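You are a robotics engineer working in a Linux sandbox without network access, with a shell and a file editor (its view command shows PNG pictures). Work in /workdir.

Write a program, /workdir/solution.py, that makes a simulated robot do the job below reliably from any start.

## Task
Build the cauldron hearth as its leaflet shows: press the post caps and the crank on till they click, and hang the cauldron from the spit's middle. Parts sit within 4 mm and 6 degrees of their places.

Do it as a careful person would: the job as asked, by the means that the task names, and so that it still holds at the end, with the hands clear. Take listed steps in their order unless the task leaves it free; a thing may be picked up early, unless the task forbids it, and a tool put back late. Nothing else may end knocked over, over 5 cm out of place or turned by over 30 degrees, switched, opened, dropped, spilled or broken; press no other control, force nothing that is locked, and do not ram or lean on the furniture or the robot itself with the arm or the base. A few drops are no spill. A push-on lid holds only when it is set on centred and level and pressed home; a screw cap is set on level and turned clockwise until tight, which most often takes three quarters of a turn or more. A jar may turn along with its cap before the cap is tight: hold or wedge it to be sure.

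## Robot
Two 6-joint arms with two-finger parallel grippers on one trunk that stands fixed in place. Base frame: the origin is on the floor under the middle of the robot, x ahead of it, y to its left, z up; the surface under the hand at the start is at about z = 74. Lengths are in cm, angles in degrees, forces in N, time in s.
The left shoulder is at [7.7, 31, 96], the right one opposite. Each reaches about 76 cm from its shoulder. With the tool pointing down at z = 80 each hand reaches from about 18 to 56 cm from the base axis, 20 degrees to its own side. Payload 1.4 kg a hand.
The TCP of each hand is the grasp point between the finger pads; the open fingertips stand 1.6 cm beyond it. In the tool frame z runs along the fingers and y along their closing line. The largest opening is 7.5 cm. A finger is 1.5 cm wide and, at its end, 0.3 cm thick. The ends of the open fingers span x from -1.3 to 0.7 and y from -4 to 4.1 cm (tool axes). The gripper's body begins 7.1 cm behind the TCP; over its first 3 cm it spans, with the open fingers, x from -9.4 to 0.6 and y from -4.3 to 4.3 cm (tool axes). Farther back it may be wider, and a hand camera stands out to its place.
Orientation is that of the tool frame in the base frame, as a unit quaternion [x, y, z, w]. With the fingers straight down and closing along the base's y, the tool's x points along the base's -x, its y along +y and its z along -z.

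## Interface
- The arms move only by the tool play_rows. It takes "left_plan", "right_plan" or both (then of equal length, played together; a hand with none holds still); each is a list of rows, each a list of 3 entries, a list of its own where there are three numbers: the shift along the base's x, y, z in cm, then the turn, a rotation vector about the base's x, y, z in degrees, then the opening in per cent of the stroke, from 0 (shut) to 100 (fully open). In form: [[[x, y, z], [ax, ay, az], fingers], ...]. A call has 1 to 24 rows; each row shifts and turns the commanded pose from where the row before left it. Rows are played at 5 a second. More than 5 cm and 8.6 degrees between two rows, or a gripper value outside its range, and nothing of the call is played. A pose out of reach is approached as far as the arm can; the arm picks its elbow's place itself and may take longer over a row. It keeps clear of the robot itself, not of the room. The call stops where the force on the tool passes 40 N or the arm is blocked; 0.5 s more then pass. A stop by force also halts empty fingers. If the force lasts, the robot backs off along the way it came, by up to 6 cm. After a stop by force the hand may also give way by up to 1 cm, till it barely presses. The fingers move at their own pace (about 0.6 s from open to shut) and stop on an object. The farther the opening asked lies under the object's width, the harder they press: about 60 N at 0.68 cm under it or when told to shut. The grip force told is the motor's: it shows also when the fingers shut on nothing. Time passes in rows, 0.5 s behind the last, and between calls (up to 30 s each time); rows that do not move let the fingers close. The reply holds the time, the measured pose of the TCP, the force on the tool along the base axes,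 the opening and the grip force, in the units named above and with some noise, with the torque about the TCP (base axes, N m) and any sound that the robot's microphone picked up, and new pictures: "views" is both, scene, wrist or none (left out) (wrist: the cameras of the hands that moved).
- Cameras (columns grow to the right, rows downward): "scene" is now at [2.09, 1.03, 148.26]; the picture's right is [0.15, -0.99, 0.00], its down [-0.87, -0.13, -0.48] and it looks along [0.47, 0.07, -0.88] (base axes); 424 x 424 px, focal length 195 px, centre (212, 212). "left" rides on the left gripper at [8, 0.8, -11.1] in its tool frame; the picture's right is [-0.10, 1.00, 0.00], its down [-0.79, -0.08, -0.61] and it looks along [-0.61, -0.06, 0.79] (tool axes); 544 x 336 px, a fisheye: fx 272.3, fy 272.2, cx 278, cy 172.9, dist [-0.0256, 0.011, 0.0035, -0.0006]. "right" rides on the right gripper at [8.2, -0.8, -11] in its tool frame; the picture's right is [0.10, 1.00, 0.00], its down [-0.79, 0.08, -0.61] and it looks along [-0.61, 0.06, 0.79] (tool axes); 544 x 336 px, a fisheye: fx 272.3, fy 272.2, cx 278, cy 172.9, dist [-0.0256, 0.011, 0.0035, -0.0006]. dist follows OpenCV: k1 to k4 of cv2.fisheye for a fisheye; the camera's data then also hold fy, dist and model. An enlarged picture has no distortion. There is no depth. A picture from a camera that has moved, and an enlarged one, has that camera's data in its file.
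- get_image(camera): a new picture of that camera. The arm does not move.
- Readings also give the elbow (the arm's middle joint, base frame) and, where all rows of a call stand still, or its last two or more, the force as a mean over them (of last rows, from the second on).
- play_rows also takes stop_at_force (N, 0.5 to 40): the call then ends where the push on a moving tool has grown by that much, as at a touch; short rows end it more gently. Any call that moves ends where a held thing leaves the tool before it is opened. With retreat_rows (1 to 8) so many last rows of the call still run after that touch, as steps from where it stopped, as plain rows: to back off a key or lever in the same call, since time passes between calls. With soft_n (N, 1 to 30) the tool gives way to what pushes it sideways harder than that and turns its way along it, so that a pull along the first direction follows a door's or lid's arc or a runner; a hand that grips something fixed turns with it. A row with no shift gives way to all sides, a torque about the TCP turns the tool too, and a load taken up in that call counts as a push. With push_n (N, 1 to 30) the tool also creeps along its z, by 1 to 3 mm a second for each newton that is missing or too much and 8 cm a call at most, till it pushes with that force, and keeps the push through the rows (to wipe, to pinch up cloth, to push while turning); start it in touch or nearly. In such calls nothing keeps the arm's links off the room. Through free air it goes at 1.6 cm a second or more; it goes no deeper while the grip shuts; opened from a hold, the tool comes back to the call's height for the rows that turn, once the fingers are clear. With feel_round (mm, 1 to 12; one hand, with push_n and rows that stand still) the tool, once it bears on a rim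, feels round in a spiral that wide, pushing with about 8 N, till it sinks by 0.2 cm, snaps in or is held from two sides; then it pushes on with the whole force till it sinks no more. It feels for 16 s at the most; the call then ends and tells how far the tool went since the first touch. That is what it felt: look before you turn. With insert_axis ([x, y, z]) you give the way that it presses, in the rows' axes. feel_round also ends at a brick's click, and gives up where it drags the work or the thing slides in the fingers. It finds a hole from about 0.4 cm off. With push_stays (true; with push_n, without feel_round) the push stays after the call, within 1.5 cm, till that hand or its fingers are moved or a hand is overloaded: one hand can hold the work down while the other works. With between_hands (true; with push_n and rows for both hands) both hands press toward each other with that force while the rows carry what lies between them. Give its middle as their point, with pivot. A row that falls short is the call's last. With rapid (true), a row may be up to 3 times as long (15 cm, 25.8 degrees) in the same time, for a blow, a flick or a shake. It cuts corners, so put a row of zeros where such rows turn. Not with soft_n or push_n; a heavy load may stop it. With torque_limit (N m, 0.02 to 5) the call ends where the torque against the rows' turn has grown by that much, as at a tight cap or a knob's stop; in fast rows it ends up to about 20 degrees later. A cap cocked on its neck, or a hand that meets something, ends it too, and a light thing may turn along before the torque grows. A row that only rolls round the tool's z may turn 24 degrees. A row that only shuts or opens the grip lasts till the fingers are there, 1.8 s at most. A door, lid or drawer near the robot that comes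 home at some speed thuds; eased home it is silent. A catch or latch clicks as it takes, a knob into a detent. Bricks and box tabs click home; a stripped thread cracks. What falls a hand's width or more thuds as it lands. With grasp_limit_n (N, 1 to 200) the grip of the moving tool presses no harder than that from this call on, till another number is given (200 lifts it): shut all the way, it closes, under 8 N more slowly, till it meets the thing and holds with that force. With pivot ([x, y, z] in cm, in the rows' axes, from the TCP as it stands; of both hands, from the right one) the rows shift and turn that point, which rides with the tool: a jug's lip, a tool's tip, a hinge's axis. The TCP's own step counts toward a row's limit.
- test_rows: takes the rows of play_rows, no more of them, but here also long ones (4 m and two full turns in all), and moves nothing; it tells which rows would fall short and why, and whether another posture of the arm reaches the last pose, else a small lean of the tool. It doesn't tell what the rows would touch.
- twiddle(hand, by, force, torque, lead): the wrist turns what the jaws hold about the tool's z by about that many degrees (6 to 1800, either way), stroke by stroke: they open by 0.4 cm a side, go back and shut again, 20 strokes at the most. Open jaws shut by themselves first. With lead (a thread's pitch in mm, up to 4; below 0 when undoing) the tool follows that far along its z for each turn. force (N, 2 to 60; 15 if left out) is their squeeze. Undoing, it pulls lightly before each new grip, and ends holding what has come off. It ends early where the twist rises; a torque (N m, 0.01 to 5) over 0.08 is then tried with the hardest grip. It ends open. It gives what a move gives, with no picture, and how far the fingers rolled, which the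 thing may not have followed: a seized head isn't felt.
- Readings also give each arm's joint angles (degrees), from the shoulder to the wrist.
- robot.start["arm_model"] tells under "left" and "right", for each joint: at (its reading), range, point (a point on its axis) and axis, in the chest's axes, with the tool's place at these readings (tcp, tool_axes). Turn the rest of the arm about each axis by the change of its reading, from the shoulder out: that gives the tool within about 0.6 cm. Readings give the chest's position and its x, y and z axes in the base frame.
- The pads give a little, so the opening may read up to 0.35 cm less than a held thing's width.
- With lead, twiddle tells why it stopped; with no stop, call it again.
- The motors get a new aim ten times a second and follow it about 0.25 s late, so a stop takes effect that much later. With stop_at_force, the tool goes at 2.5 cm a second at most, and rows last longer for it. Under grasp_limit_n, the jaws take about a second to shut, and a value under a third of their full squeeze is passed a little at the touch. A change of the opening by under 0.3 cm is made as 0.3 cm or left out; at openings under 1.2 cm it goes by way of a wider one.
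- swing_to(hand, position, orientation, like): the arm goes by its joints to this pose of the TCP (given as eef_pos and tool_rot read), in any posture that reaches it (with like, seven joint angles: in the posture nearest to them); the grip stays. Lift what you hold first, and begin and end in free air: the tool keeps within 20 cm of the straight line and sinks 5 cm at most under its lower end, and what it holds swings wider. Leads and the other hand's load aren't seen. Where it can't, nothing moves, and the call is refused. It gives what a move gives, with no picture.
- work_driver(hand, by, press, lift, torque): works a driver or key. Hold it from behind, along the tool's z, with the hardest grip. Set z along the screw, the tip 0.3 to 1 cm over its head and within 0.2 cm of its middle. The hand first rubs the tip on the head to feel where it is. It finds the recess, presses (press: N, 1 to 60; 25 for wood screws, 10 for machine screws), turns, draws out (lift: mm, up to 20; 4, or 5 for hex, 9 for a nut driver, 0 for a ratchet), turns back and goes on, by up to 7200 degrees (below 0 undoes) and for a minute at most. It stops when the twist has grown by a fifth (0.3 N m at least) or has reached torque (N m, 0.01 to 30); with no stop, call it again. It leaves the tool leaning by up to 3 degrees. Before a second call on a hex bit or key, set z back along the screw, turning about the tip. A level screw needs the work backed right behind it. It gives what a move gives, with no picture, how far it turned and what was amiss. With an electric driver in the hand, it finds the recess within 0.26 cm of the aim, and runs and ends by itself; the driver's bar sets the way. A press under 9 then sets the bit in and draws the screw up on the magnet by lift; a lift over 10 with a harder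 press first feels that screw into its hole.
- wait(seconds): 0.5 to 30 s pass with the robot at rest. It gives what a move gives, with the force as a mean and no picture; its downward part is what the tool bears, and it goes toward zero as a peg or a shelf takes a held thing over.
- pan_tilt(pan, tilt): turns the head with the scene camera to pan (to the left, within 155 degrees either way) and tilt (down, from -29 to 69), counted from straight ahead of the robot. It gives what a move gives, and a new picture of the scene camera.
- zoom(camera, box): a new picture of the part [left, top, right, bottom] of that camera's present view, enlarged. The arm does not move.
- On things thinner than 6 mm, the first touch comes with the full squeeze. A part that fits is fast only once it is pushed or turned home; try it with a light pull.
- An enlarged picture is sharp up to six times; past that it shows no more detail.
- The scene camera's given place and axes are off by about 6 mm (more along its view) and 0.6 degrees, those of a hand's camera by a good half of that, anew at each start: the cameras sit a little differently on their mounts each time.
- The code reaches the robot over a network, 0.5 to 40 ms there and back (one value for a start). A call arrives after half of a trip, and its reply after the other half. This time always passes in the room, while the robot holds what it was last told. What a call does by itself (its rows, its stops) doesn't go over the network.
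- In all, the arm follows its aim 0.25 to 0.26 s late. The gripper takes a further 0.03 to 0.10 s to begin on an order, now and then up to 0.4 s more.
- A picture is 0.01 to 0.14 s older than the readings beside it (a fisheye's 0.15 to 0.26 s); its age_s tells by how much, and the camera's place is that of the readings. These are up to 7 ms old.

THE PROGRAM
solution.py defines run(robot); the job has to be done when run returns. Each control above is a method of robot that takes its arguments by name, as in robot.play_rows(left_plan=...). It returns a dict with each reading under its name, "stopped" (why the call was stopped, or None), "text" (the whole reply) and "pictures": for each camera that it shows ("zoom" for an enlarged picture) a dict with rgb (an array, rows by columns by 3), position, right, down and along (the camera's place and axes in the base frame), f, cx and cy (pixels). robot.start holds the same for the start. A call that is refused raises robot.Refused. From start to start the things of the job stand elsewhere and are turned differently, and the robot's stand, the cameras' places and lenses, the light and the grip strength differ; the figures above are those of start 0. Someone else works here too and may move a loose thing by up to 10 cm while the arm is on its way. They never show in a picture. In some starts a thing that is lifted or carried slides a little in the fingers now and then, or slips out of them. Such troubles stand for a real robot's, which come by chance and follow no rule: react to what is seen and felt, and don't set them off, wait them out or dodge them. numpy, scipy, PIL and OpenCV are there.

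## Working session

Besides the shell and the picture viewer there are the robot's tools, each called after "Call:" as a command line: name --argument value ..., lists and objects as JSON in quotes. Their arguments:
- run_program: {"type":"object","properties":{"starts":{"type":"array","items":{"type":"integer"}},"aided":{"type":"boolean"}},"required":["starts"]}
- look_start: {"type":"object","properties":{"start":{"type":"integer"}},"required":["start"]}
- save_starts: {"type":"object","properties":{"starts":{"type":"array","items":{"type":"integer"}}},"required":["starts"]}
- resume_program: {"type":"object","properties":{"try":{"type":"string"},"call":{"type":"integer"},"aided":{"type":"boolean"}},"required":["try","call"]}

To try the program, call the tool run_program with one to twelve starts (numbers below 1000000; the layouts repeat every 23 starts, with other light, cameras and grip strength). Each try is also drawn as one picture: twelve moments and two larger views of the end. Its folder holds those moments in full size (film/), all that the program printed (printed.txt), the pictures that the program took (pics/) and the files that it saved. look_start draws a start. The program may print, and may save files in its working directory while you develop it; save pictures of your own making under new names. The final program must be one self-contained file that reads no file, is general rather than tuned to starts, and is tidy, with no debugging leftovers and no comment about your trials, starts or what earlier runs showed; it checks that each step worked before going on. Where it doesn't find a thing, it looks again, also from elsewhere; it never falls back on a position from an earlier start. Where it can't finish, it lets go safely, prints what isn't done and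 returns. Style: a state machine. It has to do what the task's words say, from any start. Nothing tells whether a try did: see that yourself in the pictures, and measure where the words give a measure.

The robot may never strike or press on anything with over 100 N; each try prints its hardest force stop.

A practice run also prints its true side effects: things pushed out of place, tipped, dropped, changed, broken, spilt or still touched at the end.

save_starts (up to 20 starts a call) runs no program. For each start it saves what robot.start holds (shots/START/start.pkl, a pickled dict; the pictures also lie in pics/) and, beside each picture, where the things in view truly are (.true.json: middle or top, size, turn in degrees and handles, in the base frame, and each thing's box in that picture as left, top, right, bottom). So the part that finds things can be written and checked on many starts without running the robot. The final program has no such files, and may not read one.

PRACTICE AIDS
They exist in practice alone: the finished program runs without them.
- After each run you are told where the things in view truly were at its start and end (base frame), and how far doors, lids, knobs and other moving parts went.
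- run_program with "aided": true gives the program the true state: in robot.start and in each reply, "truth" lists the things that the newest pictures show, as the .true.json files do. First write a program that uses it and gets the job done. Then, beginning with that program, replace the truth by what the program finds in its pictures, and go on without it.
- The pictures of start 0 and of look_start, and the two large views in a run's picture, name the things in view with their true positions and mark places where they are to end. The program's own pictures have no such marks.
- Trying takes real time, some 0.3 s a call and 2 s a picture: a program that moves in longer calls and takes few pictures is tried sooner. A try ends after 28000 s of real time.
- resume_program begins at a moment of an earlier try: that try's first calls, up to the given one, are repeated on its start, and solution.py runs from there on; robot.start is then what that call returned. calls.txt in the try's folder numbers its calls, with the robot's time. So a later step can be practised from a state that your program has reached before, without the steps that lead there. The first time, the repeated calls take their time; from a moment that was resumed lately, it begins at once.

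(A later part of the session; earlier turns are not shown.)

```bash
cd /workdir; cat src/70_search.py src/68_plan.py src/35_world.py
```

```text
# ---------------------------------------------------------------- finding the parts

class Finder:
    """Finds the slab and the parts with the head's camera, and makes sure of each with a hand's."""

    def __init__(self, robot, world, arms):
        self.robot, self.world, self.arms = robot, world, arms
        self.head = self.camera = None
        self.surveyed, self.in_vain = False, []

    def overview(self):
        """The table as the head sees it, put together from six enlarged pictures."""
        for arm in self.arms:
            arm.park()
        if self.head is None:
            self.head = self.robot.pan_tilt(pan=0, tilt=58)["pictures"]["scene"]
            self.camera = Frame(camera_pose(self.head))
        x, y, z = carry(inverse(camera_pose(self.head)), (46, 6, SLAB_TOP))
        side = np.shape(self.head["rgb"])[0] // 4
        middle = np.array([self.head["cx"], self.head["cy"]]) + self.head["f"] * np.array([x, y]) / z
        left, top = (int(v) for v in np.clip(middle - (1.5 * side, side), 0, (side, 2 * side)))
        tiles = [[self.robot.zoom(camera="scene", box=[u, v, u + side, v + side])["pictures"]["zoom"]
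                  for u in range(left, left + 3 * side, side)] for v in (top, top + side)]
        picture = dict(tiles[0][0], rgb=np.vstack([np.hstack([tile["rgb"] for tile in row]) for row in tiles]))
        return View("scene", picture, self.camera, [s for arm in self.arms for s in arm.screens(1.0)])

    def survey(self):
        """Find the slab and the leaflet, and have a first guess at each loose part."""
        view = self.overview()
        if not self.world.find_slab(view):
            return False
        self.world.colours(view)
        self.world.find_leaflet(view)
        for part in self.world.parts:
            if not part.found:
                guesses = self.guesses(part, view)
                if guesses and guesses[0][0] > 1.2:
                    part.T, part.found = guesses[0][1], True
        return True

    def guesses(self, part, view):
        """Poses at which one view may show a part, with their worth; the best first."""
        colours, guesses = self.world.colours(view, part), []
        for spot in self.world.spots(part, colours)[:5]:
            agreement, edge_support = self.world.locate(part, [colours], spot)
            if agreement > 0.1 and edge_support > 0.3:
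                guesses.append((agreement + 2 * edge_support, part.T))
                if agreement > 0.5 and edge_support > 0.7:
                    break
        return sorted(guesses, key=lambda g: -g[0])

    def peer(self, point, radius, distance, part, before=()):
        """A view of a point from a free hand, from another side than the views before it and those taken in vain."""
        best = (np.inf, None, None)
        for arm in self.arms:
            if not arm.held:
                T, eyes, cost = arm.viewpoints(point, distance + np.array([0, 4, 9, 15]), 2.0, [part])
                rays = unit(eyes - point)
                cost += ((np.degrees(np.arcsin(rays[:, 2])) - 52) / 20) ** 2 + 4 * (rays[:, 2] < 0.45)
                for view in before:
                    alike = rays @ unit(view.camera.T[:3, 3] - point)
                    cost += 8 * np.maximum(alike - 0.5, 0) + 10 * (alike > 0.95) + 5 * (view.source != arm.name)
                cost += sum(2 * (np.linalg.norm(eyes - eye, axis=1) < 7) for eye in self.in_vain)
                cost += np.linalg.norm(point[:2] - arm.chain.foot[:2]) / 15
                best = min(best, (cost.min(), arm, T[cost.argmin()]), key=lambda b: b[0])
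        _, arm, T = best
        if arm is None:
            raise Setback("no hand can look there")
        if not arm.other.held:
            arm.other.park()
        arm.travel(T)
        return arm.look(point, radius)

    def seer(self, view):
        return next(arm for arm in self.arms if arm.name == view.source)

    def inspect(self, part):
        """Look at the place of a part from two or three sides and settle how it lies; tells whether it is there."""
        spot, radius = part.middle, part.shape.radius
        views = [self.peer(spot, radius + 2.5, 17 + radius, part)]
        for _ in range(2):
            views.append(self.peer(spot, radius + 2.5, 17 + radius, part, views))
            agreement, edge_support = self.world.locate(part, [self.world.colours(v, part) for v in views], spot, [part.T])
            if agreement < 0.1 or edge_support > 0.68:
                break
        part.found = part.sure = edge_support > 0.35 and agreement + 2 * edge_support > 1.42
        self.in_vain = [] if part.found else self.in_vain[-6:] + [view.camera.T[:3, 3] for view in views]
        return part.found

    def confirm(self, seat, part, slack, arm=None):
        """Whether a part is seen to sit in its seat: by a hand that is there already, or from one side or another."""
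        views, radius = [], part.shape.radius + 1.5
        for _ in range(3):
            if arm and not views:
                views.append(arm.look(part.middle, radius))
            else:
                views.append(self.peer(part.middle, radius, 13.5 + radius, part, views))
                part.doubt = part.doubt + spread(0.1, 1.5)
            if self.seer(views[-1]).measure(views[-1:], [part] + seat.bases, seat.guesses(part)) and seat.holds(part, slack):
                return True
        part.sure = part.backing > 0.65
        return False

    def gauge(self, seat):
        """Measure the slant of a post in its socket."""
        post = seat.part
        view = self.peer(post.middle, 9, 22, post)
        post.doubt = spread(0.03, (0.5, 2, 1))
        if self.seer(view).refine([view], [post])[1] > 0.6:
            slant = np.degrees(post.local[0, 2])
            seat.slant = np.clip(slant, -2.2, 2.2) * (abs(slant) > 1)

    def sweep(self):
        """Views of the whole table from the hands, beginning with what the head can't see."""
        points = carry(self.world.slab.T, [(x, y, BOARD_Z) for x in (12, -1, -14) for y in range(-40, 41, 16)])
        around = points[:, None] + circle(4, 1.0, 8)
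        unseen = self.overview().hidden(around.reshape(-1, 3), self.world.things()).reshape(len(points), -1).sum(1)
        for point in points[np.argsort(-unseen, kind="stable")]:
            views = []
            for _ in range(2):
                views.append(self.peer(point, 12, 27, None, views))
                yield views[-1]

    def find(self, part):
        """Make sure of a part's pose, wherever it has got to; tells whether that worked."""
        if part.found and self.inspect(part):
            return True
        tried = []
        for view in chain([self.overview()], self.sweep()):
            for worth, part.T in self.guesses(part, view)[:3]:
                if worth > 1.1 and all(np.linalg.norm(part.middle - p) > 1.5 for p in tried):
                    tried.append(part.middle)
                    part.found = True
                    if self.inspect(part):
                        return True
        return False


def pick_costs(arm, part, lenient=False, but=()):
    """What speaks against each grip and twin for lifting a part from where it lies."""
    grips, lift = part.kind.grips, [shift(0, 0, h) @ part.T for h in (0, 1.5, 3)]
    space = Space(arm, [part, *but], alone=True, lenient=lenient)
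    return 2 * grips.costs(space, lift, TAKE_SLACK) + grips.drawbacks[:, None]


def plan_pick(arms, part, seat, barred, lenient):
    """The arm, the grip and its twin with which a part is best taken to its seat; None if there are none.

    On its way the part may be passed to the other hand, or set down and taken anew.
    barred are the hand poses that have been tried in vain."""
    grips, picks, places, plans = part.kind.grips, {}, {}, []
    for arm in arms:
        picks[arm] = pick_costs(arm, part, lenient)
        if seat.has_entered(part):
            picks[arm] += 3 * seat.strain(arm, part.T @ grips.poses)
        for T in barred:
            picks[arm] += 6 * (np.abs(part.T @ grips.poses - T).max((2, 3)) < 0.6)
        places[arm] = seat.costs(grips, Space(arm, [part], alone=True, lenient=lenient))[0]
    anew = min(cost.min() for cost in places.values()) + SET_DOWN_COST * (1 + len(barred)) + grips.lay_costs
    for arm in arms:
        total = picks[arm].min(1) + np.minimum(places[arm], anew)
        plans.append((total.min(), arm, total.argmin()))
    for arm in arms:
        if picks[arm].min() + places[arm.other].min() + PASSING_COST < min(plan[0] for plan in plans):
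            passing = Handover(arm, grips, picks[arm].min(1), arm.other, grips, places[arm.other] + grips.drawbacks)
            plans.append((passing.cost + PASSING_COST, arm, passing.give))
    cost, arm, k = min(plans, key=lambda plan: plan[0])
    return (arm, k, picks[arm][k].argmin()) if np.isfinite(cost) else None


def plan_clearing(arms, part):
    """A loose part that keeps the hands from another one, and the arm, grip and twin to take it away with; or None."""
    tree, plans = cKDTree(carry(part.T, part.shape.dots)), [(np.inf, None)]
    for other in arms[0].world.parts:
        distance = tree.query(carry(other.T, other.shape.dots))[0].min()
        if other.found and other is not part and not other.seat and distance < 25:
            afterward = min(pick_costs(arm, part, but=[other]).min() for arm in arms)
            afterward = min(afterward, SET_DOWN_COST + distance if distance < 8 else np.inf)
            for arm in arms:
                cost = pick_costs(arm, other) + other.kind.grips.lay_costs[:, None]
                plans.append((afterward + cost.min(), (other, arm, *np.unravel_index(cost.argmin(), cost.shape))))
    return min(plans, key=lambda plan: plan[0])[1]


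def plan_set_down(arm, seat, waiting):
    """The pose in which a hand best lays its part on the board, to be taken to a seat later; None if there is none.

    It leaves room for taking the waiting parts. One that is held badly is moved and turned as little as may be."""
    part, world, rng = arm.held, arm.world, arm.world.rng
    kind, held, now, space = part.kind, part.local, part.T[:3, :3], Space(arm, alone=True)
    levelled = turn_onto(now @ kind.ups[(kind.ups @ now[2]).argmax()], EZ) @ now
    R = [turn(EZ, rng.uniform(0, 360)) @ turn_onto(up, EZ) for up in rng.choice(kind.ups, 10000)]
    R = np.array(R + [turn(EZ, rng.normal(0, 30)) @ U for U in (levelled, levelled, now) * 1000])
    spots = carry(world.slab.T, rng.uniform((-15, -30, 0), (9, 30, 0), (len(R), 3)))
    poses = pose(R, world.drop(kind, R, spots - R @ kind.shape.centre)[0])
    dots = carry(poses, kind.shape.dots[::len(kind.shape.dots) // 40])
    x, y, _ = np.moveaxis(carry(inverse(world.slab.T), dots), -1, 0)
    inside = np.min([np.minimum(v - low, high - v) for v, (low, high) in zip((x, y), BOARD_EDGES)], (0, 2))
    room = clearance(space.tree, dots, np.zeros(dots.shape[1]), 6.0)
    free = (inside > 1) & (room > 1.2) & (world.level(dots).max(1) < SLAB_TOP + BOARD_Z + 0.1)
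    poses, hands = poses[free], poses[free] @ inverse(held)
    fall = np.maximum(-arm.aloft(hands), 0)
    hands[:, 2, 3] += fall
    cost = space.cost(hands, arm.width + LEAVE_SLACK, -0.1) - 0.5 * room[free] + 20 * fall * (1 + fall)
    cost += 2 * (carry(poses, kind.shape.centre)[:, 2] - SLAB_TOP)
    cost += 40 * ((poses[:, 2, :3] @ kind.ups.T).max(1) < 0.999) + 10 * kind.stands * (poses[:, 2, 2] < 0.9)
    cost += (0.2 if arm.holds_well() else 3) * np.array([np.dot(gap(T, arm.hand.T), (0.1, 0.02)) for T in hands])
    cost += space.cost(hands @ shift(0, 0, -arm.grip[1]), arm.width + LEAVE_SLACK, 0.7)
    for other in waiting:
        cost -= 0.2 * np.minimum(np.linalg.norm(poses[:, :3, 3] - other.middle, axis=1), 25)
    choice = sample(cost, 24)
    places = {a: seat.costs(kind.grips, Space(a, [part], alone=True, lenient=True))[0] for a in (arm, arm.other)}
    arm.held = None
    for i in choice:
        part.T = poses[i]
        cost[i] += min(PASSING_COST + 20, *((pick_costs(a, part).min(1) + place).min() for a, place in places.items()))
        for other in waiting:
            cost[i] += min(SET_DOWN_COST, *(pick_costs(a, other).min() for a in places))
    arm.held, part.local = part, held
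    return hands[choice[cost[choice].argmin()]] if len(choice) else None


# ---------------------------------------------------------------- what stands on the table

SLAB_TOP, RELIEF_CELL = 77.1, 0.1
KEY_HEIGHTS = {"brew": 2.3, "black": 0.0}
BRICK_STEPS = ((0, 1.5), (0, 3), (2.2, 0), (2.2, 1.5), (2.2, -1.5), (4.4, 0))
LEAFLET_SIZE, LEAFLET_LEAN = (42.0, 30.5), 27.0


def varied(worth, ways, n):
    """The n best, counting against each the better ones that lie the same way up."""
    order = np.argsort(-worth)
    way = ways[order]
    rank = np.array([(way[:i] == w).sum() for i, w in enumerate(way)])
    return order[np.argsort(0.02 * rank - worth[order])[:n]]


def relief(blocks):
    """A map of heights round the slab, with some upright blocks on the table."""
    steps = np.arange(-36 + RELIEF_CELL / 2, 36, RELIEF_CELL)
    heights = np.full((len(steps), len(steps)), TABLE_Z)
    for block in blocks:
        low, high = block.points.min(0), block.points.max(0)
        inside = np.ix_(*[(steps > low[k]) & (steps < high[k]) for k in (0, 1)])
        heights[inside] = np.maximum(heights[inside], high[2])
    return heights


class Part(Frame):
    """A part of the kit; its parent is the slab, or the hand that holds it. origin is where it last lay."""

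    def __init__(self, kind, parent, local=None):
        super().__init__(pose() if local is None else local, parent, kind.shape, 0.05)
        self.kind, self.seat, self.backing, self.origin = kind, None, 0.0, self.local
        self.found = self.sure = local is not None
        self.doubt = spread((0.3, 0.3, 0.05), (0.5, 0.5 if kind.name == "post" else 4, 3))

    @property
    def middle(self):
        return carry(self.T, self.shape.centre)


class World:
    """The slab, the things fixed around it and the parts."""

    def __init__(self, kinds):
        self.kinds, self.rng, self.tones = kinds, np.random.default_rng(0), {}
        self.clicked = False
        self.slab = slab = Frame(shift(45, 0, SLAB_TOP), shape=slab_shape())
        self.holders = [Frame(pose(), slab, shape, 0.1) for shape in holder_shapes()]
        self.relief = relief([box(*BOARD_EDGES, (TABLE_Z, BOARD_Z), "board"), slab.shape.solids[0]]
                             + [holder.shape.solids[0] for holder in self.holders])
        width, height = LEAFLET_SIZE
        self.leaflet = Frame(pose(turn(EY, LEAFLET_LEAN), (16, 0, TABLE_Z)), slab,
                             Shape([box((0, 0.4), (-width / 2, width / 2), (0, height), "paper")]), 0.3)
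        racked = [("post", np.eye(3), (7.8, 30, BOARD_Z)), ("post", turn(EZ, 90), (7.8, 24.2, BOARD_Z)),
                  ("spit", turn(EY, 90), (-3, -30, -0.6)), ("crank", ALONG_Y, (-2.5, -19, -1.4)),
                  ("big gear", ALONG_Y, (7, -23.9, 0.3)), ("little gear", ALONG_Y, (7, -18.4, -0.45))]
        racked += [("log", turn(EZ, 12 * k) @ ALONG_Y, (-13.8, 9.5 * k, -1.5)) for k in (1, 0, -1)]
        self.parts = [Part(kinds[name], slab, pose(R, p)) for name, R, p in racked]
        self.parts += [Part(kinds[name], slab)
                       for name in ("cauldron", "pumpkin", "toadstool", "cap", "cap", "flame", "ring")]

    def things(self, but=None):
        """All that may hide something or be in the way, the robot aside."""
        return [self.slab, self.leaflet] + self.holders + [p for p in self.parts if p.found and p is not but]

    def headroom(self):
        """How high the parts may stand whose places aren't known."""
        return max([p.kind.height for p in self.parts if not p.found], default=0.0)

    def level(self, points):
        """Height of the table, the board, the slab or a holder under these points."""
        cells = (carry(inverse(self.slab.T), points)[..., :2] / RELIEF_CELL + len(self.relief) / 2).astype(int)
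        cells = np.clip(cells, 0, len(self.relief) - 1)
        return SLAB_TOP + self.relief[cells[..., 0], cells[..., 1]]

    def on_table(self, points):
        x, y, _ = np.moveaxis(carry(inverse(self.slab.T), points), -1, 0)
        behind = carry(inverse(self.leaflet.T), points)
        screened = (behind[..., 0] > -0.5) & (np.abs(behind[..., 1]) < LEAFLET_SIZE[0] / 2 + 3)
        return (x > TABLE_FRONT - 0.5) & (x < 30) & (np.abs(y) < 56) & ~screened

    def balance(self, view, usual):
        """The tone that the board has in this view, judged from all the bare ground in it."""
        pixels = np.stack(np.meshgrid(*[np.linspace(8, n - 8, 22) for n in view.size]), -1).reshape(-1, 2)
        pixels = pixels[view.rays(pixels)[:, 2] < -0.15]
        tones = []
        for colour, z in (("slab", 0), ("board", BOARD_Z), ("table", TABLE_Z)) if len(pixels) else ():
            points = view.at_height(pixels, SLAB_TOP + z + 0.1)
            x, y, _ = carry(inverse(self.slab.T), points).T
            use = (np.abs(self.level(points) - SLAB_TOP - z) < 0.1) & self.on_table(points)
            use &= (colour != "table") | (np.abs(y) > 33) | (x > 15)
            use[use] = ~view.hidden(points[use], self.things())
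            if use.any():
                tones += list(view.sample(pixels[use]) - PALETTE[colour][0])
        tones = np.reshape(tones, (-1, 3))
        if usual is not None:
            tones = tones[np.abs(tones - usual)[:, 1:].max(1) < 0.15]
        if len(tones) < 25:
            return usual
        return np.float32([np.percentile(tones[:, 0], 65), *np.median(tones[:, 1:], axis=0)])

    def colours(self, view, part=None):
        if view.balance is None:
            view.balance = self.balance(view, self.tones.get(view.source))
            self.tones.setdefault(view.source, view.balance)
        return Colours(view, self.things(part)[1:], self.slab)

    def find_slab(self, view):
        """Lay the slab on the dark grey oblong that its edges and joints fit best."""
        steps = np.arange(-80, 81) / 2
        grid = np.stack(np.meshgrid(steps, steps, [0.0], indexing="ij"), -1)[:, :, 0]
        guesses, given = [], view.camera.T
        for yaw in range(-30, 31, 6):
            points = carry(pose(turn(EZ, yaw), (45, 0, SLAB_TOP)), grid)
            warmth = view.sample(view.project(points)).sum(2)
            contrast = cv2.blur(warmth, (61, 43)) - cv2.blur(warmth, (49, 31))
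            contrast[np.hypot(grid[..., 0], grid[..., 1]) > 25] = -9
            best = np.unravel_index(contrast.argmax(), contrast.shape)
            guesses.append((-contrast[best], yaw, points[best]))
        for _, yaw, point in sorted(guesses, key=lambda g: g[0])[:5]:
            self.slab.T, view.camera.T = pose(turn(EZ, yaw), point), given
            free = [Free(self.slab, spread((2, 2, 0.001), (0.001, 0.001, 5))), Free(view.camera, spread(0.6, 0.2))]
            for reach in (27, 9):
                edges = [Edges(view, self.slab, [])]
                take_shift(edges, best_shift(edges, reach), free[0])
            if fit([(view, self.slab)], free, [], (10, 8, 6, 4, 3, 2), 700)[0].support() > 0.6:
                return True
        return False

    def find_camera(self, view, far_off):
        """The support, pose and covariance of the camera that has this view of the slab.

        The joints look alike a brick farther on, so a camera that may be far off is tried there too."""

        def settle(T, reaches):
            view.camera = Frame(T)
            free = Free(view.camera, spread(1, 4))
            for reach in reaches:
                edges = [Edges(view, self.slab, [])]
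                take_shift(edges, best_shift(edges, reach), free)
            edges = fit([(view, self.slab)], [free], self.things(), (12, 9, 7, 5, 3, 2), 600)
            return support(edges), view.camera.T, free.covariance

        given = view.camera.T
        fits = [settle(given, (20, 9))]
        if far_off:
            fits += [settle(given @ pose(turn(EZ, roll)), (60, 9)) for roll in range(-8, 9, 2)]
        for _ in range(3 * far_off):
            backing, best, _ = max(fits, key=lambda f: f[0])
            fits += [settle(shift(k * self.slab.T[:3, :2] @ step) @ best, ()) for step in BRICK_STEPS for k in (1, -1)]
            if max(f[0] for f in fits) < backing + 0.03:
                break
        return max(fits, key=lambda f: f[0])

    def find_leaflet(self, view):
        """Stand the leaflet where pale paper meets the table along its foot and its lower sides."""
        half = LEAFLET_SIZE[0] / 2
        border = [(0, y, 0, 0, -1) for y in np.linspace(1 - half, half - 1, 14)]
        border = np.array(border + [(0, k * half, z, k, 0) for k in (1, -1) for z in np.arange(1, 8)])
        outward = np.c_[np.zeros(len(border)), border[:, 3:]]
        places = np.stack(np.meshgrid(np.arange(13, 30, 0.5), np.arange(-16, 16, 0.5), [TABLE_Z]), -1).reshape(-1, 3)
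        strange = np.minimum(np.linalg.norm((view.tone - view.balance - np.float32(PALETTE["slab"][0]))[..., 1:], axis=2), 0.3)
        best = (-np.inf, None)
        for yaw in range(-24, 25, 2):
            R = turn(EZ, yaw) @ turn(EY, LEAFLET_LEAN)
            outside, inside = [view.sample(view.project(carry(self.slab.T, places[:, None] + (border[:, :3] + k * outward) @ R.T)),
                                           strange).sum(1) for k in (0.5, -0.5)]
            i = (outside - inside).argmax()
            best = max(best, (outside[i] - inside[i], pose(R, places[i])), key=lambda b: b[0])
        self.leaflet.local = best[1]

    def drop(self, kind, R, p):
        """The same poses, lowered or raised till they rest on the ground, and how odd each would be."""
        points = kind.skin.points[::2] @ R.transpose(0, 2, 1) + p[:, None]
        level = self.level(points)
        slant = np.arccos(np.minimum((R[:, 2] @ kind.ups.T).max(1), 1))
        oddness = np.minimum(slant / 0.3, 1) * np.where(np.ptp(level, axis=1) > 0, 0.02, 0.12)
        oddness += 0.06 * (R[:, 2] @ kind.rests[0] < 0.8) * kind.stands
        return p + np.outer((level - points[..., 2]).max(1), EZ), oddness

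    def search(self, part, maps, spot, reach=0.8):
        """The few poses of a part about a spot that best agree with the colours in some views."""
        kind, rng = part.kind, self.rng
        centre = kind.shape.centre

        def rate(R, middle, lift, blur):
            p, oddness = self.drop(kind, R, middle - R @ centre)
            p = p + np.outer(lift, EZ)
            worth = sum(m.score(kind.skin, R, p, blur)[0] for m in maps) / len(maps) / kind.skin.area
            return worth - oddness - 0.15 * lift, p

        R = [turn(EZ, rng.uniform(0, 360)) @ turn_onto(kind.rests[i % len(kind.rests) * (i % 3 > 0)], EZ)
             for i in range(500)]
        R = np.concatenate([R, Rotation.random(400, rng).as_matrix()])
        middle, lift = spot + rng.normal(0, reach / 2, (len(R), 3)), np.zeros(len(R))
        worth, p = rate(R, middle, lift, 0.4)
        for keep, size, blur in ((48, 1.0, 0.3), (32, 0.7, 0.3), (24, 0.5, 0.15), (16, 0.3, 0.1), (12, 0.2, 0.0),
                                 (12, 0.1, 0.0), (12, 0.05, 0.0)):
            best = np.repeat(varied(worth, kind.way_up(R), keep), 30)
            noise = rng.normal(0, size, (len(best), 7)) * (np.arange(len(best)) % 30 > 0)[:, None]
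            noise[:, 3:5] *= rng.random((len(best), 1)) < 0.5
            R = Rotation.from_rotvec(noise[:, 3:6] * 0.6 / max(1, kind.shape.radius / 4)).as_matrix() @ R[best]
            middle = middle[best] + noise[:, :3] * 0.7
            lift = np.maximum(lift[best] + 0.6 * noise[:, 6] * (len(maps) > 1), 0)
            worth, p = rate(R, middle, lift, blur)
            best = worth.reshape(-1, 30).argmax(1) + 30 * np.arange(keep)
            R, middle, lift, worth, p = R[best], middle[best], lift[best], worth[best], p[best]
        poses = []
        for i in np.argsort(-worth):
            T = pose(R[i], p[i])
            if worth[i] > 0.1 and worth[i] > worth.max() - 0.15 and all(kind.apart(T, U) > 0.3 for U in poses):
                poses.append(T)
        return poses[:6]

    def leanings(self, kind, T, maps):
        """Poses about T, tilted this way and that, which agree with the colours in some views."""
        R = Rotation.from_rotvec(self.rng.normal(0, 0.25, (600, 3))).as_matrix() @ T[:3, :3]
        middles = carry(T, kind.shape.centre) + self.rng.normal(0, 0.25, (len(R), 3))
        p = self.drop(kind, R, middles - R @ kind.shape.centre)[0]
        return pose(R, p)[np.argsort(-sum(m.score(kind.skin, R, p)[0] for m in maps))[:50]]

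    def overturnings(self, part, T, views):
        """The few ways to point a round part's axis, about its bulk at T, that bring its edges near those in some views."""
        skin = part.kind.skin
        bulk = skin.points[skin.colours == part.kind.keys[0]].mean(0)
        R = np.array([turn_onto(EZ, axis) for axis in directions(500)])
        poses, worth = pose(R, carry(T, bulk) - R @ bulk), []
        for part.T in poses:
            edges = [Edges(view, part, [], 70) for view in views]
            for e in filter(len, edges):
                e.measure(12)
            worth.append(support(edges, 0.1))
        return poses[np.argsort(worth)[-8:]]

    def flips(self, part, views, hands=()):
        """Turn a part the other way round if the views clearly speak for that; tells whether it did."""
        flip, before, evidence = part.kind.flip, part.local, []
        if flip is None:
            return False
        for part.local in (before, before @ flip):
            edges = fit([(v, part) for v in views], [Free(part, spread(0.2, 4)), *hands], self.things(), (8, 5, 3), 500)
            evidence.append(sum(e.evidence(flip) + 6 * e.support() for e in edges if len(e)))
            for hand in hands:
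                hand.reset()
        flipped = evidence[1] > evidence[0] + 0.65
        if not flipped:
            part.local = before
        return flipped

    def locate(self, part, maps, spot, guesses=(), reach=0.8):
        """Set a part to its likeliest pose about a spot; returns its colour agreement and edge support."""
        views, others = [m.view for m in maps], self.things(part)
        hands = [Free(view.camera.parent, view.doubt) for view in views[1:]]

        def settle(T):
            part.T = T
            free = Free(part, spread((0.3, 0.3, 0.1 * len(maps)), 6))
            edges = fit([(v, part) for v in views], [free] + hands, others, (12, 8, 5, 3)[-2 - len(maps):], 200)
            R, p = part.T[None, :3, :3], part.T[None, :3, 3]
            area, whole = np.sum([m.score(part.kind.skin, R, p) for m in maps], axis=0).ravel()
            backing = support(edges) * min(1, 1.5 * sum(map(len, edges)) / (sum(e.own for e in edges) + 1))
            points = carry(part.T, part.kind.skin.points)
            sunk = (np.minimum(self.level(points), SLAB_TOP + BOARD_Z) - points[:, 2]).max()
            backing -= 0.3 * np.clip(sunk - 0.35, 0, 0.6)
            oddness = self.drop(part.kind, R, p)[1][0]
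            worth = area / len(maps) / part.kind.skin.area + 0.5 * len(maps) * backing - oddness
            result = worth, area / whole, backing, part.T, free.covariance + spread(0.2, 2)
            for hand in hands:
                hand.reset()
            return result

        origin = self.slab.T @ part.origin
        if np.linalg.norm(carry(origin, part.shape.centre) - spot) < 3:
            guesses = [*guesses, origin]
        fits = [(-9, 0.0, 0.0, part.T, part.doubt)] + [settle(T) for T in [*guesses, *self.search(part, maps, spot, reach)]]
        _, _, backing, T, _ = max(fits, key=lambda f: f[0])
        if hands and backing > 0.2:
            fits += [settle(T @ pose(turn(EZ, a))) for a in part.kind.phases]
            if part.kind.round and backing < 0.7:
                fits += [settle(U) for U in self.overturnings(part, T, views)]
            for leaning in self.leanings(part.kind, T, maps):
                _, _, backing, best, _ = max(fits, key=lambda f: f[0])
                if backing < 0.75:
                    fits += [settle(leaning), settle(nudge(best, self.rng.normal(0, 0.08, 6)))]
        _, agreement, backing, part.T, part.doubt = max(fits, key=lambda f: f[0])
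        if hands and self.flips(part, views, hands):
            _, agreement, backing, part.T, part.doubt = settle(part.T)
        rivals = [p for p in self.parts if p.found and p is not part and (p.kind is part.kind or not p.seat)]
        vacant = all(np.linalg.norm(p.middle - part.middle) > 1.2 for p in rivals)
        return agreement, backing * (vacant and self.on_table(part.middle))

    def spots(self, part, colours):
        """Places in a view where a part may lie, the likeliest first."""
        kind = part.kind
        spots = [s for key in kind.keys for s in colours.spots(key, SLAB_TOP + KEY_HEIGHTS.get(key, -1.1), kind.skin.area)]
        return [point for _, point in sorted(spots, key=lambda s: -s[0]) if self.on_table(point)]
```

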